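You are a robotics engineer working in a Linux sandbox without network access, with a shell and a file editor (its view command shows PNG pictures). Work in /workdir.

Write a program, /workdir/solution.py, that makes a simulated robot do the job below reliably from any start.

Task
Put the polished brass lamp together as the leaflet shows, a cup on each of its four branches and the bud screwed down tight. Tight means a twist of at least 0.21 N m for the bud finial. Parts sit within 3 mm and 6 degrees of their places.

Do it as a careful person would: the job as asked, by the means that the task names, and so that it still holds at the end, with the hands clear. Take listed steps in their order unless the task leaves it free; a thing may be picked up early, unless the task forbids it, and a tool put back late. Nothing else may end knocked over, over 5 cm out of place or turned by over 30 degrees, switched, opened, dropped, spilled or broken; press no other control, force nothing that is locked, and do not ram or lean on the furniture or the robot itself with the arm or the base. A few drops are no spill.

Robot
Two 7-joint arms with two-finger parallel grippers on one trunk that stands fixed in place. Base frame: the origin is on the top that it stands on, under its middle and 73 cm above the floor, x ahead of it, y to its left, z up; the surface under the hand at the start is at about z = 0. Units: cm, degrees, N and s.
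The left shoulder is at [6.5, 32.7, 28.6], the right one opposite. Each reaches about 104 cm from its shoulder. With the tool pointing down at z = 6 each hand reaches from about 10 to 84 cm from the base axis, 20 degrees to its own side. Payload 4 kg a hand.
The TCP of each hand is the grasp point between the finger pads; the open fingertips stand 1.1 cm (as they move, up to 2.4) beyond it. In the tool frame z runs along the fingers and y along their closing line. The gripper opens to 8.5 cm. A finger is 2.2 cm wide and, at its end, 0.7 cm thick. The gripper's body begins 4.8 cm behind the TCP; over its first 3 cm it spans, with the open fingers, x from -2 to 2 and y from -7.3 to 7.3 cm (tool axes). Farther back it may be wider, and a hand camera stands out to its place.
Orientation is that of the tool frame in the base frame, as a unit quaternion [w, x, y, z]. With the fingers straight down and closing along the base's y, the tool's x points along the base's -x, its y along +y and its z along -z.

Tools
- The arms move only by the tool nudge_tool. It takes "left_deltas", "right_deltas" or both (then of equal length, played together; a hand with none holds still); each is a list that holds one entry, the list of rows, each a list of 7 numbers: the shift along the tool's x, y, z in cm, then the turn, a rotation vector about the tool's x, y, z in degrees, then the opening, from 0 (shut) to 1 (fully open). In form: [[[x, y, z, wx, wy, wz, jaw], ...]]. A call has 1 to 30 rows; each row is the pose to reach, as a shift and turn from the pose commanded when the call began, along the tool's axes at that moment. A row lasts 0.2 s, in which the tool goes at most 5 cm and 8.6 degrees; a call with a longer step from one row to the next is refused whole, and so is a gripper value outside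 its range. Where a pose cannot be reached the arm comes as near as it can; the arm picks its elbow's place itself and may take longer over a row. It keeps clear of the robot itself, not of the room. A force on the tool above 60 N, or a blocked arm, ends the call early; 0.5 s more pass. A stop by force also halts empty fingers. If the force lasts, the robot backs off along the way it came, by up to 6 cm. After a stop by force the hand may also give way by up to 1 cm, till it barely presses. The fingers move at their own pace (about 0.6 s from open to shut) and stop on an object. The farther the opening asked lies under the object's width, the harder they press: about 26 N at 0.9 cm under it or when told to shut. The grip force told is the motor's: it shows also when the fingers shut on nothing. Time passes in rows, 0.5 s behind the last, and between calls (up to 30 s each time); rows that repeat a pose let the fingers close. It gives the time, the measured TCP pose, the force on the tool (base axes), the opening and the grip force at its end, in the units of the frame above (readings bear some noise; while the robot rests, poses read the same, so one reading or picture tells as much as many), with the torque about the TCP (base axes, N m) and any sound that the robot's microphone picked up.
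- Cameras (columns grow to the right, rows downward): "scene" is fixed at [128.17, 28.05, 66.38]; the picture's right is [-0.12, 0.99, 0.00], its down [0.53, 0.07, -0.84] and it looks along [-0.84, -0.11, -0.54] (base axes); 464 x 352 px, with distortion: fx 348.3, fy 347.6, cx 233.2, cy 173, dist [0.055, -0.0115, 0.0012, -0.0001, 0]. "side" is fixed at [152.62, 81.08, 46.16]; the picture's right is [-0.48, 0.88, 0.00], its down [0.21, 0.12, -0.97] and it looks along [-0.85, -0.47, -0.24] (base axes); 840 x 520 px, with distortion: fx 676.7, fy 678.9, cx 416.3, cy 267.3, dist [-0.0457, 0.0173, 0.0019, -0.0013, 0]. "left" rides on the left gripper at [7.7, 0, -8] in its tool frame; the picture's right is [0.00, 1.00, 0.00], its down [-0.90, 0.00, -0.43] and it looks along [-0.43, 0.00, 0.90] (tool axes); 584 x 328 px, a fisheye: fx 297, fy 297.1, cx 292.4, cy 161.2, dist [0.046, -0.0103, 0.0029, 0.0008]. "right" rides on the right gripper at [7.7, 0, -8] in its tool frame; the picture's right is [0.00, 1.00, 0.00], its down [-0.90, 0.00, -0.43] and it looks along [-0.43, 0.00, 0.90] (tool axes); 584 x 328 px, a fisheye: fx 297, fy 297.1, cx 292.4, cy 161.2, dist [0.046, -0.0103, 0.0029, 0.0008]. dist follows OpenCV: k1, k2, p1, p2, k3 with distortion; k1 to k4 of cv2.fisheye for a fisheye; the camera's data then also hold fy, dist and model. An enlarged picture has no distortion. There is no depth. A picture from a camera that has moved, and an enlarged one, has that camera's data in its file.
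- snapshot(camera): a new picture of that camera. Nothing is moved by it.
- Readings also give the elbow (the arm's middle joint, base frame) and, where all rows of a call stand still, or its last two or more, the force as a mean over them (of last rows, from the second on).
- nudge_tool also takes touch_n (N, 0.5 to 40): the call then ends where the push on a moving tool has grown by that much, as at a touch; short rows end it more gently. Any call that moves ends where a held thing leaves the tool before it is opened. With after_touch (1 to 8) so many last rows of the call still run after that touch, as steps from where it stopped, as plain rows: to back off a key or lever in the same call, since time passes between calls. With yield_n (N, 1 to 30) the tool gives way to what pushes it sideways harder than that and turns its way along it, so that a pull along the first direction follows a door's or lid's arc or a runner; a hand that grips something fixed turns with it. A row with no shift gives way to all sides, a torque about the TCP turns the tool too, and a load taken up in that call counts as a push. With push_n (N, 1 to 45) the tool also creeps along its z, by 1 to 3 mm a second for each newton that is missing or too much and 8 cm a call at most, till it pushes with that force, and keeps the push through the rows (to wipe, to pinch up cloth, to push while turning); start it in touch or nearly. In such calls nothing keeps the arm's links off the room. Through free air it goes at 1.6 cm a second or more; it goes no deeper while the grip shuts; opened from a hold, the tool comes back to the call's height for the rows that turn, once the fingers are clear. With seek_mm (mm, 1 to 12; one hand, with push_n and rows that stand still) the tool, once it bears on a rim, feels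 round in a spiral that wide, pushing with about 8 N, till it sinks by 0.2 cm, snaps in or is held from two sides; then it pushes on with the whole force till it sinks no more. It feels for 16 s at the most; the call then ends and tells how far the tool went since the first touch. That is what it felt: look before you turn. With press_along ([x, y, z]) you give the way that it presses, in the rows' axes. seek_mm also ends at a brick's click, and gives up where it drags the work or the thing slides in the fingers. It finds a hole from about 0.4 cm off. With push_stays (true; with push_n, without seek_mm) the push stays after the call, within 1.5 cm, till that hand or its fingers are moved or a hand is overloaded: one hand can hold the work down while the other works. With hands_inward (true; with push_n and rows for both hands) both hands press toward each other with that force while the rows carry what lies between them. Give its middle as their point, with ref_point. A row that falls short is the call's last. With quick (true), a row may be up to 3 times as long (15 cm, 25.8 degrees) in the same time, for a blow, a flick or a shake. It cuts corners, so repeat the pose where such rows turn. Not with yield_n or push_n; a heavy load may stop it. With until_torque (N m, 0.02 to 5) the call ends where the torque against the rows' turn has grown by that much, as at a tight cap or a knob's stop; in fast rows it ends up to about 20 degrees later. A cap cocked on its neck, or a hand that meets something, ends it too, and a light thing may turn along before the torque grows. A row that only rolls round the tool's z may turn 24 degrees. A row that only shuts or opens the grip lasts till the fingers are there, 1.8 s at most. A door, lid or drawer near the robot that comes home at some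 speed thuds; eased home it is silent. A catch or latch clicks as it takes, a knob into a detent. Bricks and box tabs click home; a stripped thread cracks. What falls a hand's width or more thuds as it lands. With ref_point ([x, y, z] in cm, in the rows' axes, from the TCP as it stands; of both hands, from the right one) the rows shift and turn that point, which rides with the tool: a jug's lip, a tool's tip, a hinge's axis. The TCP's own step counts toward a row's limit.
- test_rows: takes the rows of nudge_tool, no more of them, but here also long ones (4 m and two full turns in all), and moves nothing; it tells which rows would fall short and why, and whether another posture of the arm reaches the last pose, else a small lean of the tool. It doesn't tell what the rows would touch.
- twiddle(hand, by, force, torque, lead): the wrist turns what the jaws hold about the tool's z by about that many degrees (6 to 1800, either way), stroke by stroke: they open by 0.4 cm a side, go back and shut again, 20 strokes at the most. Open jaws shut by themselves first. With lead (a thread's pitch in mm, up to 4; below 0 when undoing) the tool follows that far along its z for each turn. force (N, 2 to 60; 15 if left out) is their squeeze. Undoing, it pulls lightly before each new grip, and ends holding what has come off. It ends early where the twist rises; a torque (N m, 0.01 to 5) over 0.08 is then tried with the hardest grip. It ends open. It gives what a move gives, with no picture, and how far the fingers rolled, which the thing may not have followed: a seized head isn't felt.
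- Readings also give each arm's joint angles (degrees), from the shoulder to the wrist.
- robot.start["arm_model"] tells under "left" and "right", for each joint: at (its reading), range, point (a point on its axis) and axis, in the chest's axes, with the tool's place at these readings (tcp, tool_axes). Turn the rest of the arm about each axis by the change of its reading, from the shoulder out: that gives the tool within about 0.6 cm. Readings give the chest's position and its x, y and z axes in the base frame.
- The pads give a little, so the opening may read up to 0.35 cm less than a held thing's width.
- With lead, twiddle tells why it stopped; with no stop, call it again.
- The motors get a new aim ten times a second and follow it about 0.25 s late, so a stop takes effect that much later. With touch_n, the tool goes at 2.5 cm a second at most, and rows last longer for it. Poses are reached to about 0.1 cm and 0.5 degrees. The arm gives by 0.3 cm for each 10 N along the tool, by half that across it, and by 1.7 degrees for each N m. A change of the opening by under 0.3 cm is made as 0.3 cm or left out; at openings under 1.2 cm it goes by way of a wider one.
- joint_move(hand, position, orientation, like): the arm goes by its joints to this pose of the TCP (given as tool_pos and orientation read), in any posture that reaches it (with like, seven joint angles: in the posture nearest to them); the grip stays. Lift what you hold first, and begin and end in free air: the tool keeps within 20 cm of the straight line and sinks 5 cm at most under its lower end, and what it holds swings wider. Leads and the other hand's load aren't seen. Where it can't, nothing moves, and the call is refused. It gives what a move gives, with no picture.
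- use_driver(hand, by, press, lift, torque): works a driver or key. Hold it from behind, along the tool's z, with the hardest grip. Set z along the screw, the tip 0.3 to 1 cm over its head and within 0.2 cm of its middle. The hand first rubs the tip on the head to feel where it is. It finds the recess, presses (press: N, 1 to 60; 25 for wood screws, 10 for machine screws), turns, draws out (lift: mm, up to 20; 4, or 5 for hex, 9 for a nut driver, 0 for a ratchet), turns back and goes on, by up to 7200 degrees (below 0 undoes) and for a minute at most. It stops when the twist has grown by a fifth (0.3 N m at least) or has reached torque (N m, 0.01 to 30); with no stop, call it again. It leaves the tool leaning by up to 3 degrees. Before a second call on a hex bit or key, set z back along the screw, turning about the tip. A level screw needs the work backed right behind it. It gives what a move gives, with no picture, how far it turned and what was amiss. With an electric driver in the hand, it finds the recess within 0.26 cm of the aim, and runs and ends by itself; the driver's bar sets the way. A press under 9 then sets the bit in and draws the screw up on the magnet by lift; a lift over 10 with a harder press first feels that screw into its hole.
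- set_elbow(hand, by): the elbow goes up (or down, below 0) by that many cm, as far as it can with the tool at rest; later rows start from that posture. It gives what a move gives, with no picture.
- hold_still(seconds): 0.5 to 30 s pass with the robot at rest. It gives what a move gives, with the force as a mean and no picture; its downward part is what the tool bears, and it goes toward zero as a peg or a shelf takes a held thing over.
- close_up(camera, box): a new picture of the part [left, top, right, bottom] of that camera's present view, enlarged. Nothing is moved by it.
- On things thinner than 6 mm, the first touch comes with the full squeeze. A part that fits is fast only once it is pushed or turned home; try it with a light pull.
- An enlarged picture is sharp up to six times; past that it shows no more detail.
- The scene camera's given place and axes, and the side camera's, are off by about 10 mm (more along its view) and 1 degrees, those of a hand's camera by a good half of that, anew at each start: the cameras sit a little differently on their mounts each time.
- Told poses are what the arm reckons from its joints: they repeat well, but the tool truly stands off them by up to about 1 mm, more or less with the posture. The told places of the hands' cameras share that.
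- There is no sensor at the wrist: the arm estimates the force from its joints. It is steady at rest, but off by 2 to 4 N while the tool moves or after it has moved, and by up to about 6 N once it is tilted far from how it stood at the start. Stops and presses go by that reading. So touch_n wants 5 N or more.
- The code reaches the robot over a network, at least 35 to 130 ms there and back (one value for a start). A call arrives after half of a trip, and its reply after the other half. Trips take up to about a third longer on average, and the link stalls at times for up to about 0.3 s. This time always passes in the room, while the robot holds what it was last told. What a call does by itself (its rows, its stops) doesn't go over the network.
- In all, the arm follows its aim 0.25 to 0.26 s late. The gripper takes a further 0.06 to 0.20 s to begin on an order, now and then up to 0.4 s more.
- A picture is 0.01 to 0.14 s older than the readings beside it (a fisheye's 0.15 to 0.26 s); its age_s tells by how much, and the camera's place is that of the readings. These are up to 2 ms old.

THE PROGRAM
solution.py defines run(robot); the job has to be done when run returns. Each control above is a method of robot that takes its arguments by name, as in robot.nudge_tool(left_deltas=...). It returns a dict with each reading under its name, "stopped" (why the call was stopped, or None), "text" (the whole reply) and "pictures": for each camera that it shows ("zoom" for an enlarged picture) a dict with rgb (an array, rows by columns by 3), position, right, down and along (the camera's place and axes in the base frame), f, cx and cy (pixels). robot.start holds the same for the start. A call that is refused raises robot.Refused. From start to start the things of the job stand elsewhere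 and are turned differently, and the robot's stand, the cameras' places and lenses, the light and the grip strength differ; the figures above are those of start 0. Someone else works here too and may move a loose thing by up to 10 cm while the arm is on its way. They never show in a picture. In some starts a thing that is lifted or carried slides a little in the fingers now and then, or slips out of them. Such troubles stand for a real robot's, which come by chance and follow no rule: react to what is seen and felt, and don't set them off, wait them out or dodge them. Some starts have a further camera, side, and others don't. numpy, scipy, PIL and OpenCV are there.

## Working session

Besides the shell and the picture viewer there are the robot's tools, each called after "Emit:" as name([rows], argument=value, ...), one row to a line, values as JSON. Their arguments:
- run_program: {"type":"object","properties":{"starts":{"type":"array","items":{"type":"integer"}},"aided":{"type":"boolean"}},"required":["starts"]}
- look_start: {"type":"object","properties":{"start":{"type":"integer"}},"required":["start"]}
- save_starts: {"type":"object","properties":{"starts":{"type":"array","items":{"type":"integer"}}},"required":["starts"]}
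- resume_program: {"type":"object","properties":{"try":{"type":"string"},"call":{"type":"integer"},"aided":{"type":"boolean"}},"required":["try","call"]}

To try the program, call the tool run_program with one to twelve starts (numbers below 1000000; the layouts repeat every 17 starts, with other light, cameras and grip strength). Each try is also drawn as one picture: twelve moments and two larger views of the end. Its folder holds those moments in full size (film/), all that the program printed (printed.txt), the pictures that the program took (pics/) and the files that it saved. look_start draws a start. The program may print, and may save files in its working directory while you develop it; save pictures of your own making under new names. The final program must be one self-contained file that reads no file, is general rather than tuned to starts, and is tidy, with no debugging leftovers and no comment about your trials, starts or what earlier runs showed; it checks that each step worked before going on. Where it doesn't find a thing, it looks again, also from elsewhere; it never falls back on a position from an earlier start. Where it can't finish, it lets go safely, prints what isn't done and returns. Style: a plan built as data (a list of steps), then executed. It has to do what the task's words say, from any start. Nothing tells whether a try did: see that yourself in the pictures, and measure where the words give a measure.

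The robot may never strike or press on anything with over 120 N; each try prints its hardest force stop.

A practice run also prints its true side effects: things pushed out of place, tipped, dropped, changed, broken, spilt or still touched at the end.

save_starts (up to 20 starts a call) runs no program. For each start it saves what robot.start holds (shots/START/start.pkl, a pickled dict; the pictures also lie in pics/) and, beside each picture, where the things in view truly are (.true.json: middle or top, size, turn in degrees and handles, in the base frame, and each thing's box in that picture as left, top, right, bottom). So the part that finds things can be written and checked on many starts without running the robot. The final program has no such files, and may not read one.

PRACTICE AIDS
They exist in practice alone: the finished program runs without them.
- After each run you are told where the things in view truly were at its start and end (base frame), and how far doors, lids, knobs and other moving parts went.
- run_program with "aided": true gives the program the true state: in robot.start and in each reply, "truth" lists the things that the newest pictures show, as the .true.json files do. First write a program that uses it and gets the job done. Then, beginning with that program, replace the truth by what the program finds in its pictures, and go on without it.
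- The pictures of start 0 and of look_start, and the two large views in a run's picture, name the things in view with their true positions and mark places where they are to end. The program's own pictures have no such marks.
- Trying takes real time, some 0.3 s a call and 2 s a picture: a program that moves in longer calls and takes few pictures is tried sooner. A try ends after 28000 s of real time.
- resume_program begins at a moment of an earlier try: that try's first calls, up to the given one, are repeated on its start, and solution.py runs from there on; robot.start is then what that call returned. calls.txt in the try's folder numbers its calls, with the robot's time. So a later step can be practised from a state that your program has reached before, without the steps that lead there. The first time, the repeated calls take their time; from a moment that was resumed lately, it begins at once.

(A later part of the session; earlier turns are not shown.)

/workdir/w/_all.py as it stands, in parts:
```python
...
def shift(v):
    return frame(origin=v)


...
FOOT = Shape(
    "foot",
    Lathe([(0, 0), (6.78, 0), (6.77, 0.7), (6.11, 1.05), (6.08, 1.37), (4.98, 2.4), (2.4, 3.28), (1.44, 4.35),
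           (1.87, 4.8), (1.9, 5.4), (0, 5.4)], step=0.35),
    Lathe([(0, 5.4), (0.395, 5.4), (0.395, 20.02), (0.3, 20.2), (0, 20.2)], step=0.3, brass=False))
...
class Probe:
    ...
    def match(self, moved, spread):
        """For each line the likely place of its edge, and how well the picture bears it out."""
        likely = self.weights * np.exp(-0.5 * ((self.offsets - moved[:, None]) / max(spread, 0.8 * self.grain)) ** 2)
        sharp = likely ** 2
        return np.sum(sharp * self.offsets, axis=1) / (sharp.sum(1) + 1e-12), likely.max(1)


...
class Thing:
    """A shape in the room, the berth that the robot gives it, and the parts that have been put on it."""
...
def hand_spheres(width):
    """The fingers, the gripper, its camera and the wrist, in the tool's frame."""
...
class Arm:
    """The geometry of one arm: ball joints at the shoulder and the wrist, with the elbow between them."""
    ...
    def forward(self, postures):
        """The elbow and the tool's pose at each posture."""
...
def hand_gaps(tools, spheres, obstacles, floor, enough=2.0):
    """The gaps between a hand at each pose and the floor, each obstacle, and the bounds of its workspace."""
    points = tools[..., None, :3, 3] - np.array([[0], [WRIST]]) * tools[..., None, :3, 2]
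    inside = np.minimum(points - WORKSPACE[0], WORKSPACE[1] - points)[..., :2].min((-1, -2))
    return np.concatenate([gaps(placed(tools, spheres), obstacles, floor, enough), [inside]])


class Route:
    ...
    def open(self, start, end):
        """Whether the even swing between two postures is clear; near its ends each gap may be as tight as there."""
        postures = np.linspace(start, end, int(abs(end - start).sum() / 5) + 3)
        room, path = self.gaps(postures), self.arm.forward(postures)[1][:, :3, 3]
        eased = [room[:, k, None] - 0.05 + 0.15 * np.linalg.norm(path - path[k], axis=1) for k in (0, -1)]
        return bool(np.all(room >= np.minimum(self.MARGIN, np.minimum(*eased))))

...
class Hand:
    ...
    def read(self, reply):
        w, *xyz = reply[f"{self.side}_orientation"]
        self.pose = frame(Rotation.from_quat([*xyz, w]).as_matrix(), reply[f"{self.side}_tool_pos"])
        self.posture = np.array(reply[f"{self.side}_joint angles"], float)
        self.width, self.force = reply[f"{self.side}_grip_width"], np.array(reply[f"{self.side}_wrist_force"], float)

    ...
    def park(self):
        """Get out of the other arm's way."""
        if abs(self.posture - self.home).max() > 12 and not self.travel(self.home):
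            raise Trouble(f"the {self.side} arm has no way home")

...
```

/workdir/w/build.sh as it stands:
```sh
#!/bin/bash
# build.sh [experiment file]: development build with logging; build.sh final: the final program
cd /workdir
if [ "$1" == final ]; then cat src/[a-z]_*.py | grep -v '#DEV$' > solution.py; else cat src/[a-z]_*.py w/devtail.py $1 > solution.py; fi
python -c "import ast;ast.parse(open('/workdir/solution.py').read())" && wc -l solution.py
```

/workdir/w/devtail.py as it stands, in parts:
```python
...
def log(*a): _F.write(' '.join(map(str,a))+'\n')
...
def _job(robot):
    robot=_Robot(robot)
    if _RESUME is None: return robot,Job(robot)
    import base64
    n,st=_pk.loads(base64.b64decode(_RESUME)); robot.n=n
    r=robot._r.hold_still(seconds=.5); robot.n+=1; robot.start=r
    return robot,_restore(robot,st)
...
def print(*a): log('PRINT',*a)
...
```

```bash
cd /workdir; cat > w/t34.py <<'E'
exec(open('/workdir/w/dev.py').read())
import re
arm=Arm('right'); foot=Thing(FOOT,shift((32.9,-19.7,0)),0); model=Thing(FOOT,shift((32.12,-18.88,0)),0)
Q=[(int(m.group(1)),np.array(eval(m.group(2)),float)) for m in (re.match(r'   #(\d+) \S+ joint r q (\[.*?\])',l) for l in open('runs/018_start8/trace.txt')) if m]
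for (n0,a),(n1,b) in zip(Q,Q[1:]):
    if 200<n1<270:
        q=np.linspace(a,b,40); T=arm.forward(q)[1]
        g=[hand_gaps(T,hand_spheres(8.5),[f],0,10)[1] for f in (foot,model)]; k=g[0].argmin()
        print(n1,'true %.1f model %.1f'%(g[0].min(),g[1].min()),'at',k,T[k,:3,3].round(1),'z',T[:,2,3][::8].round(0))
E
OMP_NUM_THREADS=1 python w/t34.py
```

```text
206 true 10.0 model 10.0 at 0 [42.9  0.4 44.4] z [44. 43. 43. 43. 44.]
212 true 10.0 model 10.0 at 0 [ 37.8 -56.6  45.2] z [45. 45. 45. 45. 46.]
218 true 10.0 model 10.0 at 0 [ 17.2 -58.2  46.8] z [47. 45. 44. 43. 43.]
224 true 10.0 model 10.0 at 0 [ 64.5 -35.7  43.7] z [44. 38. 33. 28. 24.]
227 true 10.0 model 10.0 at 0 [38.2 11.4 21. ] z [21. 20. 20. 20. 20.]
230 true 10.0 model 10.0 at 0 [26.4 11.9 21. ] z [21. 20. 20. 20. 20.]
233 true 10.0 model 10.0 at 0 [23.4  6.8 21.5] z [22. 20. 18. 17. 16.]
234 true 8.0 model 7.6 at 38 [21.8  0.  18.4] z [16. 16. 16. 17. 17.]
237 true 2.1 model 2.3 at 14 [ 38.5 -11.5  16.1] z [19. 17. 16. 16. 18.]
240 true 6.4 model 6.6 at 35 [ 43.2 -28.7  17.9] z [21. 19. 18. 17. 18.]
243 true 4.3 model 5.3 at 25 [ 31.8 -31.6  16.8] z [18. 17. 17. 17. 17.]
246 true 4.8 model 5.6 at 0 [ 26.4 -31.1  17.7] z [18. 18. 18. 19. 19.]
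249 true 9.8 model 10.0 at 39 [ 42.4 -28.7  18.4] z [19. 18. 18. 18. 18.]
250 true 6.0 model 6.8 at 9 [ 44.2 -18.2  18.7] z [18. 19. 19. 19. 20.]
253 true 10.0 model 10.0 at 0 [24.4 17.7 20.6] z [21. 20. 20. 20. 20.]
257 true 10.0 model 10.0 at 0 [27.4 22.7 19.4] z [19. 21. 23. 24. 25.]
258 true 10.0 model 10.0 at 0 [ 51.4 -15.4  26.1] z [26. 21. 17. 13. 10.]
262 true 10.0 model 10.0 at 0 [ 41.6 -42.4   7.6] z [ 8. 10. 12. 15. 18.]
265 true 4.6 model 5.4 at 39 [ 40.1 -22.8  18.8] z [21. 19. 18. 18. 18.]
268 true 4.6 model 5.4 at 0 [ 40.1 -22.8  18.8] z [19. 25. 30. 36. 41.]
```

```bash
cd /workdir; cat > w/e12.py <<'E'
def go(robot,side,q):
    tool=Arm(side).forward(np.array(q,float))[1]; x,y,z,w=Rotation.from_matrix(tool[:3,:3]).as_quat().tolist()
    return robot.joint_move(hand=side,position=tool[:3,3].tolist(),orientation=[w,x,y,z],like=list(map(float,q)))
def run(robot):
    robot,job=_job(robot)
    job.hands[0].park()
    go(robot,'right',[36,10,-2,85,-20,60,54]); go(robot,'right',[16,31,-32,114,-26,49,113]); go(robot,'right',[-13,43,-67,118,-6,43,152])
    r=go(robot,'right',[-32,40,-1,75,-20,90,103]); log(r['text'])
E
w/build.sh w/e12.py
```

```text
2241 solution.py
```

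Emit:
run_program(starts=[8])

```text
start 8: the program ran to its end; ended at 26 s after 6 calls; force stops 0; side effects: none; picture: runs/019_start8/film.png
truly, at the start (base frame, cm): lamp foot middle [32.9, -19.7, 10.1], turned 113.0 degrees; stout lamp stem middle [40.0, -36.0, 2.8], turned -90.0 degrees; branch hub middle [31.0, -36.0, 1.9], turned -90.0 degrees; slim lamp stem middle [23.6, -37.3, 3.3], turned 34.0 degrees; crown dish middle [42.0, -53.6, 2.0], turned 49.0 degrees; lamp branch middle [15.6, 22.3, 1.2], turned 25.0 degrees; lamp branch middle [32.2, 16.8, 2.1], turned -65.0 degrees; lamp branch middle [16.3, 9.5, 1.5], turned 70.0 degrees; lamp branch middle [20.8, 1.3, 3.3], turned 172.0 degrees; wick cup middle [29.4, -43.3, 2.2], turned -87.0 degrees; wick cup middle [29.4, -56.7, 2.2], turned 22.0 degrees; wick cup middle [19.0, -50.0, 2.2], turned 39.0 degrees; wick cup middle [13.7, -34.3, 1.7], turned -113.0 degrees; bud finial middle [43.3, -40.6, 2.0], turned 67.0 degrees; brass lamp leaflet middle [60.2, -49.7, 13.3], turned -92.0 degrees; lamp parts board middle [30.5, -45.0, 0.4], turned -90.0 degrees
truly, at the end (base frame, cm): lamp foot middle [32.9, -19.7, 10.1], turned 113.0 degrees; stout lamp stem middle [40.0, -36.0, 2.8], turned -90.0 degrees; branch hub middle [31.0, -36.0, 1.9], turned -90.0 degrees; slim lamp stem middle [23.6, -37.3, 3.3], turned 34.0 degrees; crown dish middle [42.0, -53.6, 2.0], turned 49.0 degrees; lamp branch middle [15.6, 22.3, 1.2], turned 25.0 degrees; lamp branch middle [32.2, 16.8, 2.1], turned -65.0 degrees; lamp branch middle [16.3, 9.5, 1.5], turned 70.0 degrees; lamp branch middle [20.8, 1.3, 3.3], turned 172.0 degrees; wick cup middle [29.4, -43.3, 2.2], turned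 -87.0 degrees; wick cup middle [29.4, -56.7, 2.2], turned 22.0 degrees; wick cup middle [19.0, -50.0, 2.2], turned 39.0 degrees; wick cup middle [13.7, -34.3, 1.7], turned -113.0 degrees; bud finial middle [43.3, -40.6, 2.0], turned 67.0 degrees; brass lamp leaflet middle [60.2, -49.7, 13.3], turned -92.0 degrees; lamp parts board middle [30.5, -45.0, 0.4], turned -90.0 degrees
```

```bash
cd /workdir && ls && wc -l src/*.py && cat w/build.sh && ls runs 2>/dev/null | tail -30
```

```text
pics
runs
shots
solution.py
src
start0
w
    91 src/a_base.py
   177 src/b_shapes.py
    70 src/c_parts.py
   179 src/d_vision.py
   146 src/e_room.py
    78 src/explib.py
   156 src/f_arm.py
   201 src/g_hand.py
   191 src/h_find.py
   181 src/i_survey.py
   274 src/j_plan.py
   304 src/k_skills.py
   183 src/l_job.py
  2231 total
#!/bin/bash
# build.sh [experiment file]: development build with logging; build.sh final: the final program
cd /workdir
if [ "$1" == final ]; then cat src/[a-z]_*.py | grep -v '#DEV$' > solution.py; else cat src/[a-z]_*.py w/devtail.py $1 > solution.py; fi
python -c "import ast;ast.parse(open('/workdir/solution.py').read())" && wc -l solution.py
011_start13
011_start14
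011_start2
011_start3
011_start4
011_start5
011_start7
011_start8
011_start9
012_start8
013_start11
013_start12
013_start15
013_start16
013_start6
014_start0
014_start6
014_start8
015_start6
016_start20
016_start25
017_start20
017_start25
018_start0
018_start11
018_start3
018_start5
018_start6
018_start8
019_start8
```

```bash
cd /workdir && cat src/a_base.py src/b_shapes.py src/c_parts.py
```

```text
"""Put the branched brass lamp together, in the order of its leaflet.

The parts are found by fitting their shapes to the pictures of the hand cameras. Each is gripped in a way that
also suits its seat (if need be after standing it up or passing it to the other hand), measured in the fingers,
lowered by touch, and looked at again before the next step begins. Units: cm, degrees, N.
"""
from dataclasses import dataclass, field, replace
from functools import cache, lru_cache
from itertools import islice, product

import cv2
import numpy as np
from scipy.optimize import linear_sum_assignment
from scipy.sparse.csgraph import dijkstra
from scipy.spatial.distance import cdist
from scipy.spatial.transform import Rotation

X, Y, Z = np.eye(3)


class Trouble(Exception):
    """A step did not work out; the message says how."""


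# ---------------------------------------------------------------------------------------------------- poses

def unit(v):
    v = np.asarray(v, float)
    return v / np.maximum(np.linalg.norm(v, axis=-1, keepdims=True), 1e-9)


def frame(axes=np.eye(3), origin=(0, 0, 0)):
    pose = np.eye(4)
    pose[:3, :3], pose[:3, 3] = axes, origin
    return pose


def shift(v):
    return frame(origin=v)


def turn(vector):
    """The pose that turns by a rotation vector."""
    return frame(cv2.Rodrigues(np.radians(np.asarray(vector, float)))[0])


def twist(x):
    """The pose of a shift and a rotation vector."""
    return shift(x[:3]) @ turn(x[3:6])


def untwist(pose):
    return np.r_[pose[:3, 3], Rotation.from_matrix(pose[:3, :3]).as_rotvec(degrees=True)]


def inverse(pose):
    return frame(pose[:3, :3].T, -pose[:3, :3].T @ pose[:3, 3])


def apply(pose, points):
    return np.asarray(points, float) @ pose[:3, :3].T + pose[:3, 3]


def angle(a, b):
    return np.degrees(np.arccos(np.clip(np.sum(unit(a) * unit(b), axis=-1), -1, 1)))


def apart(a, b):
    """The distance and the angle between two poses."""
    x = untwist(inverse(a) @ b)
    return np.linalg.norm(x[:3]), np.linalg.norm(x[3:])


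def close(a, b, distance, degrees):
    return bool(np.all(np.less_equal(apart(a, b), (distance, degrees))))


def tipped(pose, axis, about=(0, 0, 0)):
    """The pose turned the shortest way, about a point of its own, till its z runs along the axis."""
    pivot = apply(pose, about)
    vector = unit(np.cross(pose[:3, 2], axis)) * angle(pose[:3, 2], axis)
    return shift(pivot) @ turn(vector) @ shift(-pivot) @ pose


def between(a, b, step, degrees):
    """Poses on the straight way from a (left out) to b."""
    x = untwist(inverse(a) @ b)
    count = int(max(np.linalg.norm(x[:3]) / step, np.linalg.norm(x[3:]) / degrees)) + 1
    return [a @ twist(x * k / count) for k in range(1, count + 1)]


# --------------------------------------------------------------------------------------------------- shapes

class Outline:
    """A counter-clockwise polygon with a table of the signed distances to it."""

    def __init__(self, corners):
        self.corners = np.array(corners, float)
        self.sides = np.roll(self.corners, -1, axis=0) - self.corners
        self.normals = unit(self.sides[:, ::-1] * (1, -1))
        size = np.ptp(self.corners, axis=0)
        self.cell = np.clip(size.max() / 400, 0.02, 0.1)
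        self.low = self.corners.min(0) - 3
        filled = np.zeros(((size[::-1] + 6) / self.cell).astype(int), np.uint8)
        cv2.fillPoly(filled, [np.int32((self.corners - self.low) / self.cell * 16)], 1, shift=4)
        self.table = (cv2.distanceTransform(1 - filled, cv2.DIST_L2, 5)
                      - cv2.distanceTransform(filled, cv2.DIST_L2, 5) + 0.5) * self.cell

    def distance(self, a, b):
        a, b = (a - self.low[0]) / self.cell + 0.5, (b - self.low[1]) / self.cell + 0.5
        i, j = np.clip(a, 0, self.table.shape[1] - 1), np.clip(b, 0, self.table.shape[0] - 1)
        return self.table[j.astype(int), i.astype(int)] + np.maximum(abs(a - i), abs(b - j)) * self.cell

    def walk(self, step):
        """Evenly spaced points of the rim, and the side that each lies on."""
        counts = np.ceil(np.linalg.norm(self.sides, axis=1) / step).astype(int)
        side = np.repeat(np.arange(len(counts)), counts)
        share = np.concatenate([(np.arange(n) + 0.5) / n for n in counts])
        return self.corners[side] + share[:, None] * self.sides[side], side


class Piece:
    """A simple solid. Its creases are rows of a point, the tangent and the normals of the two faces."""

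    def place(self, pose, skin, creases, brass):
        self.pose, self.back, self.brass = pose, inverse(pose), brass
        self.skin, self.creases = apply(pose, skin), creases
        self.middle = (skin.min(0) + skin.max(0)) / 2
        self.radius = np.linalg.norm(skin - self.middle, axis=1).max() + 0.2

    def distance(self, points):
        return self.own_distance(apply(self.back, points))

    def contours(self, eye):
        return np.zeros((0, 4, 3))

    def edges(self, eye):
        """Edges that face the eye: point, tangent, outward direction, and whether the solid ends there."""
        eye = apply(self.back, eye)
        facing = np.einsum("nkj,nj->nk", self.creases[:, 2:], eye - self.creases[:, 0]) > 0
        contours = self.contours(eye)
        rows = np.concatenate([self.creases[facing.any(1)], contours])
        rim = np.r_[~facing.all(1)[facing.any(1)], np.ones(len(contours), bool)]
        axes = self.pose[:3, :3].T
        return apply(self.pose, rows[:, 0]), rows[:, 1] @ axes, unit(rows[:, 2] + rows[:, 3]) @ axes, rim

    def hides(self, points, eye, margin):
        """Which of the points lie behind this piece as seen from the eye."""
        points, eye = apply(self.back, points), apply(self.back, eye)
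        rays = unit(eye - points)
        nearest = np.sum((self.middle - points) * rays, axis=1)
        half = np.sqrt(np.maximum(self.radius ** 2 - np.sum((self.middle - points) ** 2, axis=1) + nearest ** 2, 0))
        first, last = np.maximum(nearest - half, 0.1), np.minimum(nearest + half, np.linalg.norm(eye - points, axis=1))
        hidden = last > first
        reach = first[hidden, None] + (last - first)[hidden, None] * np.linspace(0, 1, 32) ** 1.3
        probes = points[hidden, None] + reach[..., None] * rays[hidden, None]
        hidden[hidden] = self.own_distance(probes).min(1) < margin
        return hidden


class Lathe(Piece):
    """A turned solid about z; its profile is a list of (radius, height) from the bottom outward and up."""

    def __init__(self, profile, pose=np.eye(4), step=0.22, brass=True):
        self.profile = Outline(profile)
        self.section = Outline([(r or -2, z) for r, z in profile])
        self.line, self.side = self.profile.walk(step)
        on_face = self.line[:, 0] > 0
        self.line, self.side = self.line[on_face], self.side[on_face]
        normals, creases = self.profile.normals, []
        for (r, z), before, after in zip(profile, np.roll(normals, 1, axis=0), normals):
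            if r > 0 and before @ after < 0.8:
                out = self.spokes(r, step)
                creases.append(np.stack([r * out + z * Z, np.cross(Z, out), before[0] * out + before[1] * Z,
                                         after[0] * out + after[1] * Z], axis=1))
        skin = np.concatenate([r * self.spokes(r, step) + z * Z for r, z in [*self.line, *profile]])
        self.place(pose, skin, np.concatenate(creases), brass)

    @staticmethod
    def spokes(radius, step):
        a = np.linspace(0, 2 * np.pi, max(12, int(2 * np.pi * radius / step)), endpoint=False)
        return np.c_[np.cos(a), np.sin(a), 0 * a]

    def own_distance(self, p):
        return self.section.distance(np.hypot(p[..., 0], p[..., 1]), p[..., 2])

    def contours(self, eye):
        (r, z), (nr, nz) = self.line.T, self.profile.normals[self.side].T
        with np.errstate(divide="ignore", invalid="ignore"):
            cosine = (nr * r - nz * (eye[2] - z)) / (nr * np.hypot(eye[0], eye[1]))
        keep = np.tile(np.flatnonzero((abs(cosine) < 0.98) & (nr > 0)), 2)
        a = np.arctan2(eye[1], eye[0]) + np.arccos(cosine[keep]) * np.repeat([1, -1], len(keep) // 2)
        out = np.c_[np.cos(a), np.sin(a), 0 * a]
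        r, z, nr, nz = (v[keep, None] for v in (r, z, nr, nz))
        return np.stack([r * out + z * Z, nr * Z - nz * out, nr * out + nz * Z, nr * out + nz * Z], axis=1)


class Prism(Piece):
    """A counter-clockwise polygon in x and z, drawn out evenly to both sides along y."""

    def __init__(self, corners, thickness, pose=np.eye(4), step=0.22, brass=True):
        self.section, self.half = Outline(corners), thickness / 2
        line, side = self.section.walk(step)
        rim, along, out, corner, normal = (np.insert(v, 1, 0, axis=1) for v in (
            line, unit(self.section.sides[side]), self.section.normals[side], self.section.corners,
            self.section.normals))
        creases = [np.stack([rim + s * self.half * Y, along, out, 0 * out + s * Y], axis=1) for s in (1, -1)]
        depths = np.linspace(-self.half, self.half, int(thickness / step) + 2)
        sharp = np.sum(normal * np.roll(normal, 1, axis=0), axis=1) < 0.6
        creases += [np.stack([corner + y * Y, 0 * corner + Y, normal, np.roll(normal, 1, axis=0)], axis=1)[sharp]
                    for y in depths[1:-1]]
        grid = np.array(list(product(np.arange(corner[:, 0].min(), corner[:, 0].max(), step), [0],
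                                     np.arange(corner[:, 2].min(), corner[:, 2].max(), step))))
        face = grid[self.section.distance(grid[:, 0], grid[:, 2]) < 0]
        skin = [np.r_[rim, corner] + y * Y for y in depths] + [face + self.half * Y, face - self.half * Y]
        self.place(pose, np.concatenate(skin), np.concatenate(creases), brass)

    def own_distance(self, p):
        return np.maximum(self.section.distance(p[..., 0], p[..., 2]), abs(p[..., 1]) - self.half)


def block(low, high, **options):
    (x0, y0, z0), (x1, y1, z1) = low, high
    return Prism([(x0, z0), (x1, z0), (x1, z1), (x0, z1)], y1 - y0, shift((y0 + y1) / 2 * Y), **options)


class Marks:
    """Straight edges that can be seen from one side only."""

    def __init__(self, segments, side, count=5):
        starts, ends = np.array(segments, float).transpose(1, 0, 2)[:, :, None]
        self.points = (starts + (ends - starts) * np.linspace(0.15, 0.85, count)[:, None]).reshape(-1, 3)
        self.tangents, self.side, self.brass = np.repeat(unit(ends - starts)[:, 0], count, axis=0), side, False

    def edges(self, eye):
        seen = (eye - self.points) @ self.side > 0
        return self.points[seen], self.tangents[seen], np.tile(self.side, (seen.sum(), 1)), ~seen[seen]


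class Shape:
    """A rigid thing made of pieces, with marks on it such as the rims of sockets."""

    def __init__(self, name, *pieces, marks=()):
        self.name, self.pieces, self.marks = name, pieces, marks
        self.skin = np.concatenate([piece.skin for piece in pieces])
        self.corners = np.array(list(product(*zip(self.skin.min(0), self.skin.max(0)))))
        self.middle = self.corners.mean(0)
        self.radius = np.linalg.norm(self.skin - self.middle, axis=1).max()
        self.height = self.skin[:, 2].max()

    def distance(self, points):
        return np.min([piece.distance(points) for piece in self.pieces], axis=0)

    def hides(self, points, eye, margin):
        return np.any([piece.hides(points, eye, margin) for piece in self.pieces], axis=0)

    def edges(self, eye):
        """Visible edges: point, tangent, outward direction, and whether brass ends there."""
        found = []
        for piece in [*self.pieces, *self.marks]:
            points, tangents, out, rim = piece.edges(eye)
            found.append((points, tangents, out, rim & piece.brass))
        points, tangents, out, rim = map(np.concatenate, zip(*found))
        lifted = points + 2 * max(piece.section.cell for piece in self.pieces) * out
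        seen = (self.distance(lifted) > 0) & ~self.hides(lifted, eye, 0)
        return points[seen], tangents[seen], out[seen], rim[seen]


# ---------------------------------------------------------------------------------------------------- parts

BORE = 0.45
SOCKET_RADIUS = 1.9
PIN = np.array([7.3, 0, 2.4])       # where a cup sits, from the top of the branch's tenon


def bored(*outside):
    return Lathe([(BORE, 0), *outside, (BORE, outside[-1][1])])


def socket(pose):
    corners = apply(pose, [(0.525, 0.425, 0), (-0.525, 0.425, 0), (-0.525, -0.425, 0), (0.525, -0.425, 0)])
    return Marks(list(zip(corners, np.roll(corners, 1, axis=0))), Z)


FOOT = Shape(
    "foot",
    Lathe([(0, 0), (6.78, 0), (6.77, 0.7), (6.11, 1.05), (6.08, 1.37), (4.98, 2.4), (2.4, 3.28), (1.44, 4.35),
           (1.87, 4.8), (1.9, 5.4), (0, 5.4)], step=0.35),
    Lathe([(0, 5.4), (0.395, 5.4), (0.395, 20.02), (0.3, 20.2), (0, 20.2)], step=0.3, brass=False))
STOUT = Shape("stout stem", bored((1.7, 0), (1.7, 0.4), (1.26, 0.7), (2.1, 1.45), (2.1, 2.7), (1.15, 3.4), (1.6, 3.7), (1.6, 4)))
HUB = Shape("hub", bored((2.7, 0), (2.9, 0.3), (2.9, 2.2)),
            marks=[socket(turn(90 * k * Z) @ shift((SOCKET_RADIUS, 0, 2.2))) for k in range(4)])
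SLIM = Shape("slim stem", bored((1.2, 0), (1.2, 0.4), (0.8, 0.7), (0.8, 2), (1.15, 2.3), (0.8, 2.6), (1.3, 3.3), (1.3, 4.6),
                                (1.1, 5)))
DISH = Shape("dish", bored((1.6, 0), (3.1, 0.25), (4.3, 1.28), (3.1, 0.5), (1.1, 0.3), (1.1, 2.4)))
BUD = Shape("bud", Lathe([(0, 0), (1.1, 0), (1.1, 0.3), (1.5, 0.6), (1.5, 1.8), (0.8, 2.3), (1.15, 3.1), (0.62, 4.1),
                          (0.13, 5.2), (0, 5.2)]))
CUP = Shape(
    "cup",
    Lathe([(0, 0), (1.2, 0), (1.2, 0.2), (0.66, 0.5), (0.66, 1.2), (2.1, 1.8), (2.2, 2.8), (2, 2.8), (1.9, 2),
           (0.38, 1.4), (0, 1.4)]),
    Lathe([(0, 1.4), (0.36, 1.4), (0.12, 2.7), (0, 2.7)], brass=False))
BRANCH = Shape(
    "branch",
    Prism([(-0.36, -1.7), (0.36, -1.7), (0.51, -1.52), (0.51, 0), (-0.51, 0), (-0.51, -1.52)], 0.8),
    Prism([(-0.46, 0), (0.47, 0), (0.54, 0.66), (1.03, 1.26), (1.92, 1.42), (2.85, 0.81), (3.77, -0.21), (5.02, -0.77),
           (6.45, -0.53), (7.42, 0.54), (7.65, 2.05), (6.94, 2.05), (6.76, 0.84), (6.11, 0.13), (5.14, 0), (4.22, 0.44),
           (3.6, 1.15), (4.38, 1.93), (4.55, 3.26), (3.23, 2.99), (2.58, 1.95), (2.11, 2.25), (0.61, 2.02), (-0.29, 1.04)],
          0.7),
    Lathe([(0, 1.9), (0.42, 1.9), (0.89, 2.19), (0.89, 2.4), (0.28, 2.4), (0.28, 3.18), (0.17, 3.4), (0, 3.4)],
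          shift(PIN[0] * X)))
KIT = [STOUT, HUB, SLIM, DISH, BUD, *[BRANCH] * 4, *[CUP] * 4]
LYING = {STOUT: 90, HUB: 90, SLIM: 88, DISH: 25, BUD: 106, CUP: 62}      # the tilt of a part that has fallen over

# The pale sides of the open fingers' pads, in the tool's frame.
PADS = Marks([np.multiply(segment, (1, side, 1)) for side in (1, -1) for segment in (
    [(1.1, 4.43, -2.65), (1.1, 4.43, 0.65)], [(1.1, 4.95, -2.65), (1.1, 4.95, 0.65)],
    [(1.1, 4.43, -2.65), (1.1, 4.95, -2.65)], [(1, 4.43, 0.92), (1, 4.95, 0.92)])], X, 8)


def fingertip(width):
    """How far the fingertips stand beyond the TCP; they swing forward as they close."""
    return np.sqrt(5.715 ** 2 - (width / 2 - 0.49) ** 2) - 3.25


@lru_cache(maxsize=64)
def fingers(width):
    """Both fingers with their links, in the tool's frame."""
    y, tip = width / 2, fingertip(width)
    knuckle = (5.7 + 0.141 * width, -5.5 - 0.36 * width)
    pad = [(y, tip), (y, tip - 3.8), (y + 1.3, tip - 3.8), (y + 1.3, tip - 1.1), (y + 1.15, tip - 0.65),
           (y + 0.7, tip - 0.65), (y + 0.7, tip)]
    links = [(y + 0.1, tip - 3.8), (y + 0.1, tip - 4.9), (0.7, -8.4), (knuckle[0] - 1, knuckle[1] - 0.8), knuckle,
             (y + 2.75, tip - 4.4), (y + 1.3, tip - 3.5)]
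    return Shape("fingers", *(Prism(corners, thickness, turn(side * Z), step=0.6, brass=False)
                              for side in (90, -90) for corners, thickness in ((pad, 2.2), (links, 3.2))))
```

```bash
cd /workdir && cat src/d_vision.py src/e_room.py
```

```text
# --------------------------------------------------------------------------------------------------- seeing

def ramp(x, zero, one):
    return np.clip((x - zero) / (one - zero), 0, 1)


def tints(rgb):
    """Brightness, and the logarithms of green over red and of blue over green."""
    logs = np.log(cv2.GaussianBlur(rgb.astype(np.float32), (0, 0), 0.8) + 6)
    return np.exp(logs[..., 0]) - 6, logs[..., 1] - logs[..., 0], logs[..., 2] - logs[..., 1]


def brassy(rgb):
    """How much each pixel looks like brass: poor in blue, or a glint, or mirroring the red board."""
    red, green, blue = tints(rgb)
    glint = ramp(red, 238, 250) * ramp(green, -0.1, -0.05)
    mirror = ramp(green, -0.65, -0.85) * ramp(blue, -0.2, -0.35)
    return np.maximum(ramp(blue, -0.48, -0.66), np.maximum(glint, mirror))


def stitched(pictures, f=540, size=(1020, 780)):
    """One wide picture out of enlarged ones that were taken from the same place."""
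    rgb, centre = np.zeros((*size[::-1], 3), np.uint8), np.array(size) / 2
    for p in pictures:
        scale = f / p["f"]
        warp = np.c_[np.eye(2) * scale, centre - 0.5 - (np.array([p["cx"], p["cy"]]) - 0.5) * scale]
        cv2.warpAffine(p["rgb"], warp, size, rgb, cv2.INTER_CUBIC, cv2.BORDER_TRANSPARENT)
    return dict(pictures[0], rgb=rgb, f=f, cx=centre[0], cy=centre[1])


def told_camera(picture):
    axes = np.column_stack([picture[k] for k in ("right", "down", "along")])
    return frame(Rotation.from_matrix(axes).as_matrix(), picture["position"])


class View:
    """An undistorted picture of a hand's camera, whose pose is the told one times the correction of its mount."""

    def __init__(self, picture, hand):
        self.told, self.hand, self.width = told_camera(picture), hand, round(hand.width, 1)
        self.rgb, self.f = picture["rgb"], picture["f"]
        self.centre = np.array([picture["cx"], picture["cy"]]) - 0.5
        self.size = np.array(self.rgb.shape[1::-1])
        logs = np.log(self.rgb.astype(np.float32) + 16)
        layers = [(logs.mean(2) - 2.7) * 88, (logs[..., 1] - logs[..., 0] + 2) * 88,
                  (logs[..., 2] - logs[..., 1] + 2.3) * 88, brassy(self.rgb) * 255]
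        self.levels = [cv2.GaussianBlur(np.clip(np.dstack(layers), 0, 255).astype(np.uint8), (0, 0), 0.8)]
        for _ in range(3):
            self.levels.append(cv2.pyrDown(self.levels[-1]))

    @property
    def pose(self):
        return self.told @ self.hand.mount

    @property
    def tool(self):
        return self.told @ inverse(self.hand.camera)

    @property
    def fingers(self):
        """The fingers' shape, and their pose in the camera's frame."""
        return fingers(self.width), inverse(self.hand.camera @ self.hand.mount)

    def project(self, points):
        """Pixels of points that are given in the camera's frame."""
        return points[..., :2] / np.maximum(points[..., 2:], 1e-3) * self.f + self.centre

    def pixels(self, points):
        return self.project(apply(inverse(self.pose), points))

    def holds(self, pixels, border=0):
        return np.all((pixels >= border) & (pixels <= self.size - 1 - border), axis=-1)

    def sample(self, pixels, level=0):
        return cv2.remap(self.levels[level], (pixels / 2 ** level).astype(np.float32), None, cv2.INTER_LINEAR,
                         borderMode=cv2.BORDER_REPLICATE).astype(np.float32)


class Probe:
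    """Short lines across a shape's expected edges in one view, and the picture's edges along them."""

    def __init__(self, view, shape, relative, reach, screens=()):
        eye = inverse(relative)[:3, 3]
        points, tangents, out, rim = shape.edges(eye)
        at = view.project(apply(relative, points))
        keep = view.holds(at, 4)
        for other, pose in screens:
            there = inverse(pose) @ relative
            keep[keep] = ~other.hides(apply(there, points[keep] + 0.1 * out[keep]), apply(there, eye), 0.05)
        keep &= abs(np.sum(tangents * unit(eye - points), axis=1)) < 0.95
        self.view, self.points, self.count = view, points[keep], int(keep.sum())
        if not self.count:
            return
        at, rim = at[keep], rim[keep, None]
        along = unit(view.project(apply(relative, self.points + 0.02 * tangents[keep])) - at)
        self.across = along[:, ::-1] * (1, -1)
        outward = view.project(apply(relative, self.points + 0.02 * out[keep])) - at
        self.across *= np.where(np.sum(outward * self.across, axis=1) < 0, -1, 1)[:, None]
        self.at, self.pixel = at, np.median(apply(relative, self.points)[:, 2]) / view.f
        level = int(np.clip(np.log2(max(reach / 12, 0.022) / self.pixel + 1e-9) + 0.3, 0, 3))
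        self.grain = self.pixel * 2 ** level
        half = int(reach / self.grain) + 4
        steps = np.arange(-half, half + 1.0)
        lines = at[:, None] + steps[:, None] * self.across[:, None] * 2 ** level
        left, middle, right = (view.sample(lines + s * along[:, None] * 2 ** level, level) for s in (-1.5, 0, 1.5))
        colour = (left + middle + right) / 3
        slope = np.linalg.norm(colour[:, 2:, :3] - colour[:, :-2, :3], axis=2)
        askew = np.linalg.norm(left[:, 1:-1, :3] - right[:, 1:-1, :3], axis=2)
        before, here, after = slope[:, 1:-3], slope[:, 2:-2], slope[:, 3:-1]
        peak = (here > before) & (here >= after)
        bend = np.where(peak, before - 2 * here + after, -1)
        self.offsets = (steps[3:-3] + 0.5 * peak * (before - after) / bend) * self.grain
        strength = np.maximum(here - askew[:, 2:-2], 0) ** 2
        inside, outside = colour[:, 1:-5, 3] / 255, colour[:, 5:-1, 3] / 255
        fitting = np.where(rim, np.clip(0.6 + 0.6 * (inside - outside), 0.05, 1), 0.7)
        self.weights = peak * strength / (strength + 8 ** 2) * fitting

    def moved(self, relative):
        """How far each edge point goes along its line when the shape takes this pose."""
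        return np.sum((self.view.project(apply(relative, self.points)) - self.at) * self.across, axis=1) * self.pixel

    def match(self, moved, spread):
        """For each line the likely place of its edge, and how well the picture bears it out."""
        likely = self.weights * np.exp(-0.5 * ((self.offsets - moved[:, None]) / max(spread, 0.8 * self.grain)) ** 2)
        sharp = likely ** 2
        return np.sum(sharp * self.offsets, axis=1) / (sharp.sum(1) + 1e-12), likely.max(1)


def adjust(sights, leeway, reaches):
    """Fit unknowns x, about 0 within the leeway, so that the edges of shapes meet those in pictures.

    sights(x) lists (view, shape, its pose in the camera's frame, things that may hide it). Gives x and the
    mean support of the edges, from 0 to 1.
    """
    leeway = np.asarray(leeway, float)
    x, support = np.zeros(len(leeway)), 0.0
    for reach in reaches:
        probes = [Probe(view, shape, relative, reach, screens) for view, shape, relative, screens in sights(x)]
        used = [k for k, probe in enumerate(probes) if probe.count]
        if sum(probe.count for probe in probes) < 12:
            return x, 0.0
        varied = [sights(x + 1e-3 * e) for e in np.eye(len(x))]
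        slopes = [np.column_stack([probes[k].moved(v[k][2]) / 1e-3 for v in varied]) for k in used]
        step = np.zeros(len(x))
        for spread in reach * np.array([0.6, 0.45, 0.33, 0.25, 0.2, 0.2]):
            normal, pull, supports = np.diag(leeway ** -2), -x * leeway ** -2, []
            for k, slope in zip(used, slopes):
                place, trust = probes[k].match(slope @ step, spread)
                weight = trust / (trust + 0.25) / (3 * max(spread, probes[k].grain)) ** 2
                normal, pull = normal + (slope.T * weight) @ slope, pull + slope.T @ (weight * place)
                supports.append(trust)
            step = np.linalg.solve(normal, pull)
        x, support = x + step, np.concatenate(supports).mean()
    return x, support


COARSE, NEAR, FINE = (0.6, 0.45, 0.3, 0.2, 0.12), (0.3, 0.2, 0.12), (0.15, 0.1)
LOOSE = (1, 1, 1, 20, 20, 20)
SEEN = 0.25     # the support from which a thing counts as being where it was fitted


def fit(views, shape, pose, leeway=LOOSE, reaches=COARSE, screens=(), axes=np.eye(3)):
    """The pose near this one at which the shape suits the views best, and the support for it.

    The leeway is that of shifts along the axes and of turns about them, through the shape's middle.
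    """
    pivot = frame(axes, apply(pose, shape.middle))
    rest, backs = inverse(pivot) @ pose, [inverse(view.pose) for view in views]
    hiding = [[view.fingers, *((thing.shape, back @ thing.pose) for thing in screens)]
              for view, back in zip(views, backs)]

    def sights(x):
        place = pivot @ twist(x) @ rest
        return [(view, shape, back @ place, hide) for view, back, hide in zip(views, backs, hiding)]

    x, support = adjust(sights, leeway, reaches)
    return pivot @ twist(x) @ rest, support


# ----------------------------------------------------------------------------------------------------- room

GRAZE, BERTH = 0.12, 0.25      # how near the fingers may come to the table or a board, and to other things


def dull(kind, *sizes, **options):
    return kind(*sizes, **{"step": 1.0, "brass": False, **options})


POST = Shape(
    "post",
    dull(Lathe, [(0, 0), (5, 0), (5, 5), (3.7, 5), (3.7, 10), (0, 10)]),
    dull(block, (-11.9, -3.5, 9.7), (7.3, 3.5, 12)),
    dull(Lathe, [(0, 0), (1.6, 0), (1.6, 90), (0, 90)], shift((-0.5, 0, 11)) @ turn(-14 * Y), step=2))
ARM_BASE = Shape(
    "arm base",
    dull(Lathe, [(0, 0), (4.8, 0), (4.8, 16), (6.8, 22), (6.8, 34), (0, 36)]),
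    dull(block, (-7.5, -2.8, 0), (0, 2.8, 13)))
PARTS_BOARD = Shape("parts board", dull(block, (-13, -14, 0), (13, 14, 0.8)))
BRANCH_BOARD = Shape("branch board", dull(block, (-8.5, -13, 0), (8.5, 13, 0.8)),
                     dull(block, (-5.6, -11.5, 0.8), (-1.9, 11.5, 2.6), step=0.6))
LEAFLET = Shape("leaflet", dull(Prism, [(0, 0), (19.3, 0), (15.25, 26.4)], 42))


@dataclass(eq=False)
class Thing:
    """A shape in the room, the berth that the robot gives it, and the parts that have been put on it."""
    shape: Shape
    pose: np.ndarray
    berth: float = BERTH
    riders: list = field(default_factory=list)
    sure: bool = True       # seen well enough to plan a grip on it

    def move(self, pose):
        for rider in self.riders:
            rider.move(pose @ inverse(self.pose) @ rider.pose)
        self.pose = pose

    @property
    def middle(self):
        return apply(self.pose, self.shape.middle)

    def distance(self, points):
        return self.shape.distance(apply(inverse(self.pose), points))

    @property
    def bounds(self):
        corners = apply(self.pose, self.shape.corners)
        return corners.min(0), corners.max(0)


@dataclass
class Balls:
    """An obstacle made of spheres, as rows of x, y, z and radius."""
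    rows: np.ndarray
    berth: float

    def distance(self, points):
        return np.min(cdist(points, self.rows[:, :3]) - self.rows[:, 3], axis=1)

    @property
    def bounds(self):
        return (self.rows[:, :3] - self.rows[:, 3:]).min(0), (self.rows[:, :3] + self.rows[:, 3:]).max(0)


class Scene:
    """What is known to stand on the table. Until it has been looked over, the hands stay above a high floor."""

    def __init__(self):
        self.stand = [Thing(POST, np.eye(4), 0.5), *(Thing(ARM_BASE, shift((6, y, 0)), 0.5) for y in (33, -33))]
        self.fixtures, self.lamp, self.loose = [], [], []
        self.floor, self.table = 29, None

    def ground(self, points):
        """The height of the table, or of the board, at each point."""
        level = np.atleast_2d(points) * (1, 1, 0) + 0.4 * Z
        return 0.8 * np.any([0 * level[:, 0], *(thing.distance(level) < 0 for thing in self.fixtures
                                               if thing.shape is not LEAFLET)], axis=0)

    def rested(self, shape, pose):
        """The pose set straight, if the part all but stands upright, and down on what is under it."""
        if shape is not BRANCH and angle(pose[:3, 2], Z) < 6:
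            pose = tipped(pose, Z, shape.middle)
        skin = apply(pose, shape.skin)
        gap = np.percentile(skin[:, 2] - self.ground(skin), 0.2)
        return shift(-gap * Z) @ pose if abs(gap) < 0.4 else pose

    def things(self, *without):
        return [thing for thing in self.stand + self.fixtures + self.lamp + self.loose if thing not in without]


def placed(poses, spheres):
    """Spheres that ride on each of many poses."""
    centres = spheres[:, :3] @ np.swapaxes(poses[..., :3, :3], -1, -2) + poses[..., None, :3, 3]
    return np.concatenate([centres, np.broadcast_to(spheres[:, 3:], (*centres.shape[:-1], 1))], axis=-1)


def gaps(spheres, obstacles, floor, enough=2.0):
    """For the floor and for each obstacle's berth, what is left of its distance to each set of spheres."""
    flat, count = spheres.reshape(-1, 4), spheres.shape[-2]
    table = np.full((1 + len(obstacles), len(flat) // count), float(enough))
    table[0] = np.minimum((flat[:, 2] - flat[:, 3]).reshape(-1, count).min(1) - floor, enough)
    reach = flat[:, 3] + enough
    lows, highs = (flat[:, :3].T - reach).copy(), (flat[:, :3].T + reach).copy()
    for row, obstacle in zip(table[1:], obstacles):
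        low, high = obstacle.bounds + obstacle.berth * np.array([[-1], [1]])
        near = np.flatnonzero((lows[0] < high[0]) & (highs[0] > low[0]) & (lows[1] < high[1]) & (highs[1] > low[1])
                              & (lows[2] < high[2]) & (highs[2] > low[2]))
        if len(near):
            np.minimum.at(row, near // count, obstacle.distance(flat[near, :3]) - flat[near, 3] - obstacle.berth)
    return table.reshape(len(table), *spheres.shape[:-2])


def clearance(spheres, obstacles, floor=-np.inf):
    return gaps(spheres, obstacles, floor).min(0)


def chain(start, end, radius, count):
    return np.c_[np.linspace(start, end, count), np.full(count, radius)]


@lru_cache(maxsize=128)
def hand_spheres(width):
    """The fingers, the gripper, its camera and the wrist, in the tool's frame."""
    y, tip = width / 2, fingertip(width)
    rim = [(0, 0), (0.7, 0), (0, 0.7), (1.15, 0.65), *product((0, 1.3), (1.4, 2.1, 2.9, 3.7))]
    knuckle = (4.5 + 0.141 * width, -5.3 - 0.36 * width)
    finger = [[(x, y + out, tip - back, 0) for x in (-1.1, -0.37, 0.37, 1.1) for out, back in rim]]
    for x in (-0.5, 0.5):
        finger += [chain((x, y + 1.5, tip - 4.8), (x, *knuckle), 1.4, 3), [(x, 1.2 + y / 2, -6.3, 1.4)]]
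    finger = np.concatenate(finger)
    return np.concatenate([
        finger, finger * (1, -1, 1, 1),
        *(chain((x, -2.4, -5.9), (x, 2.4, -5.9), 1.1, 5) for x in (-1, 0, 1)),
        chain((0, 0, -10.6), (0, 0, -15), 3.9, 3), chain((0, 0, -18), (0, 0, -26), 4.7, 4), [(0, 0, -31, 5.8)],
        chain((-3.8, 0, -9), (-3.8, 0, -10.5), 1.9, 2), chain((4.5, 0, -11.5), (7.6, 0, -9.2), 2.2, 3),
        chain((5.3, -3, -14), (5.3, 3, -14), 2.3, 3)])


@lru_cache(maxsize=16)
def part_spheres(shape):
    """A thinned-out skin, for checking where a carried part passes."""
    _, first = np.unique(np.round(shape.skin / 0.7), axis=0, return_index=True)
    return np.c_[shape.skin[first], np.zeros(len(first))]
```

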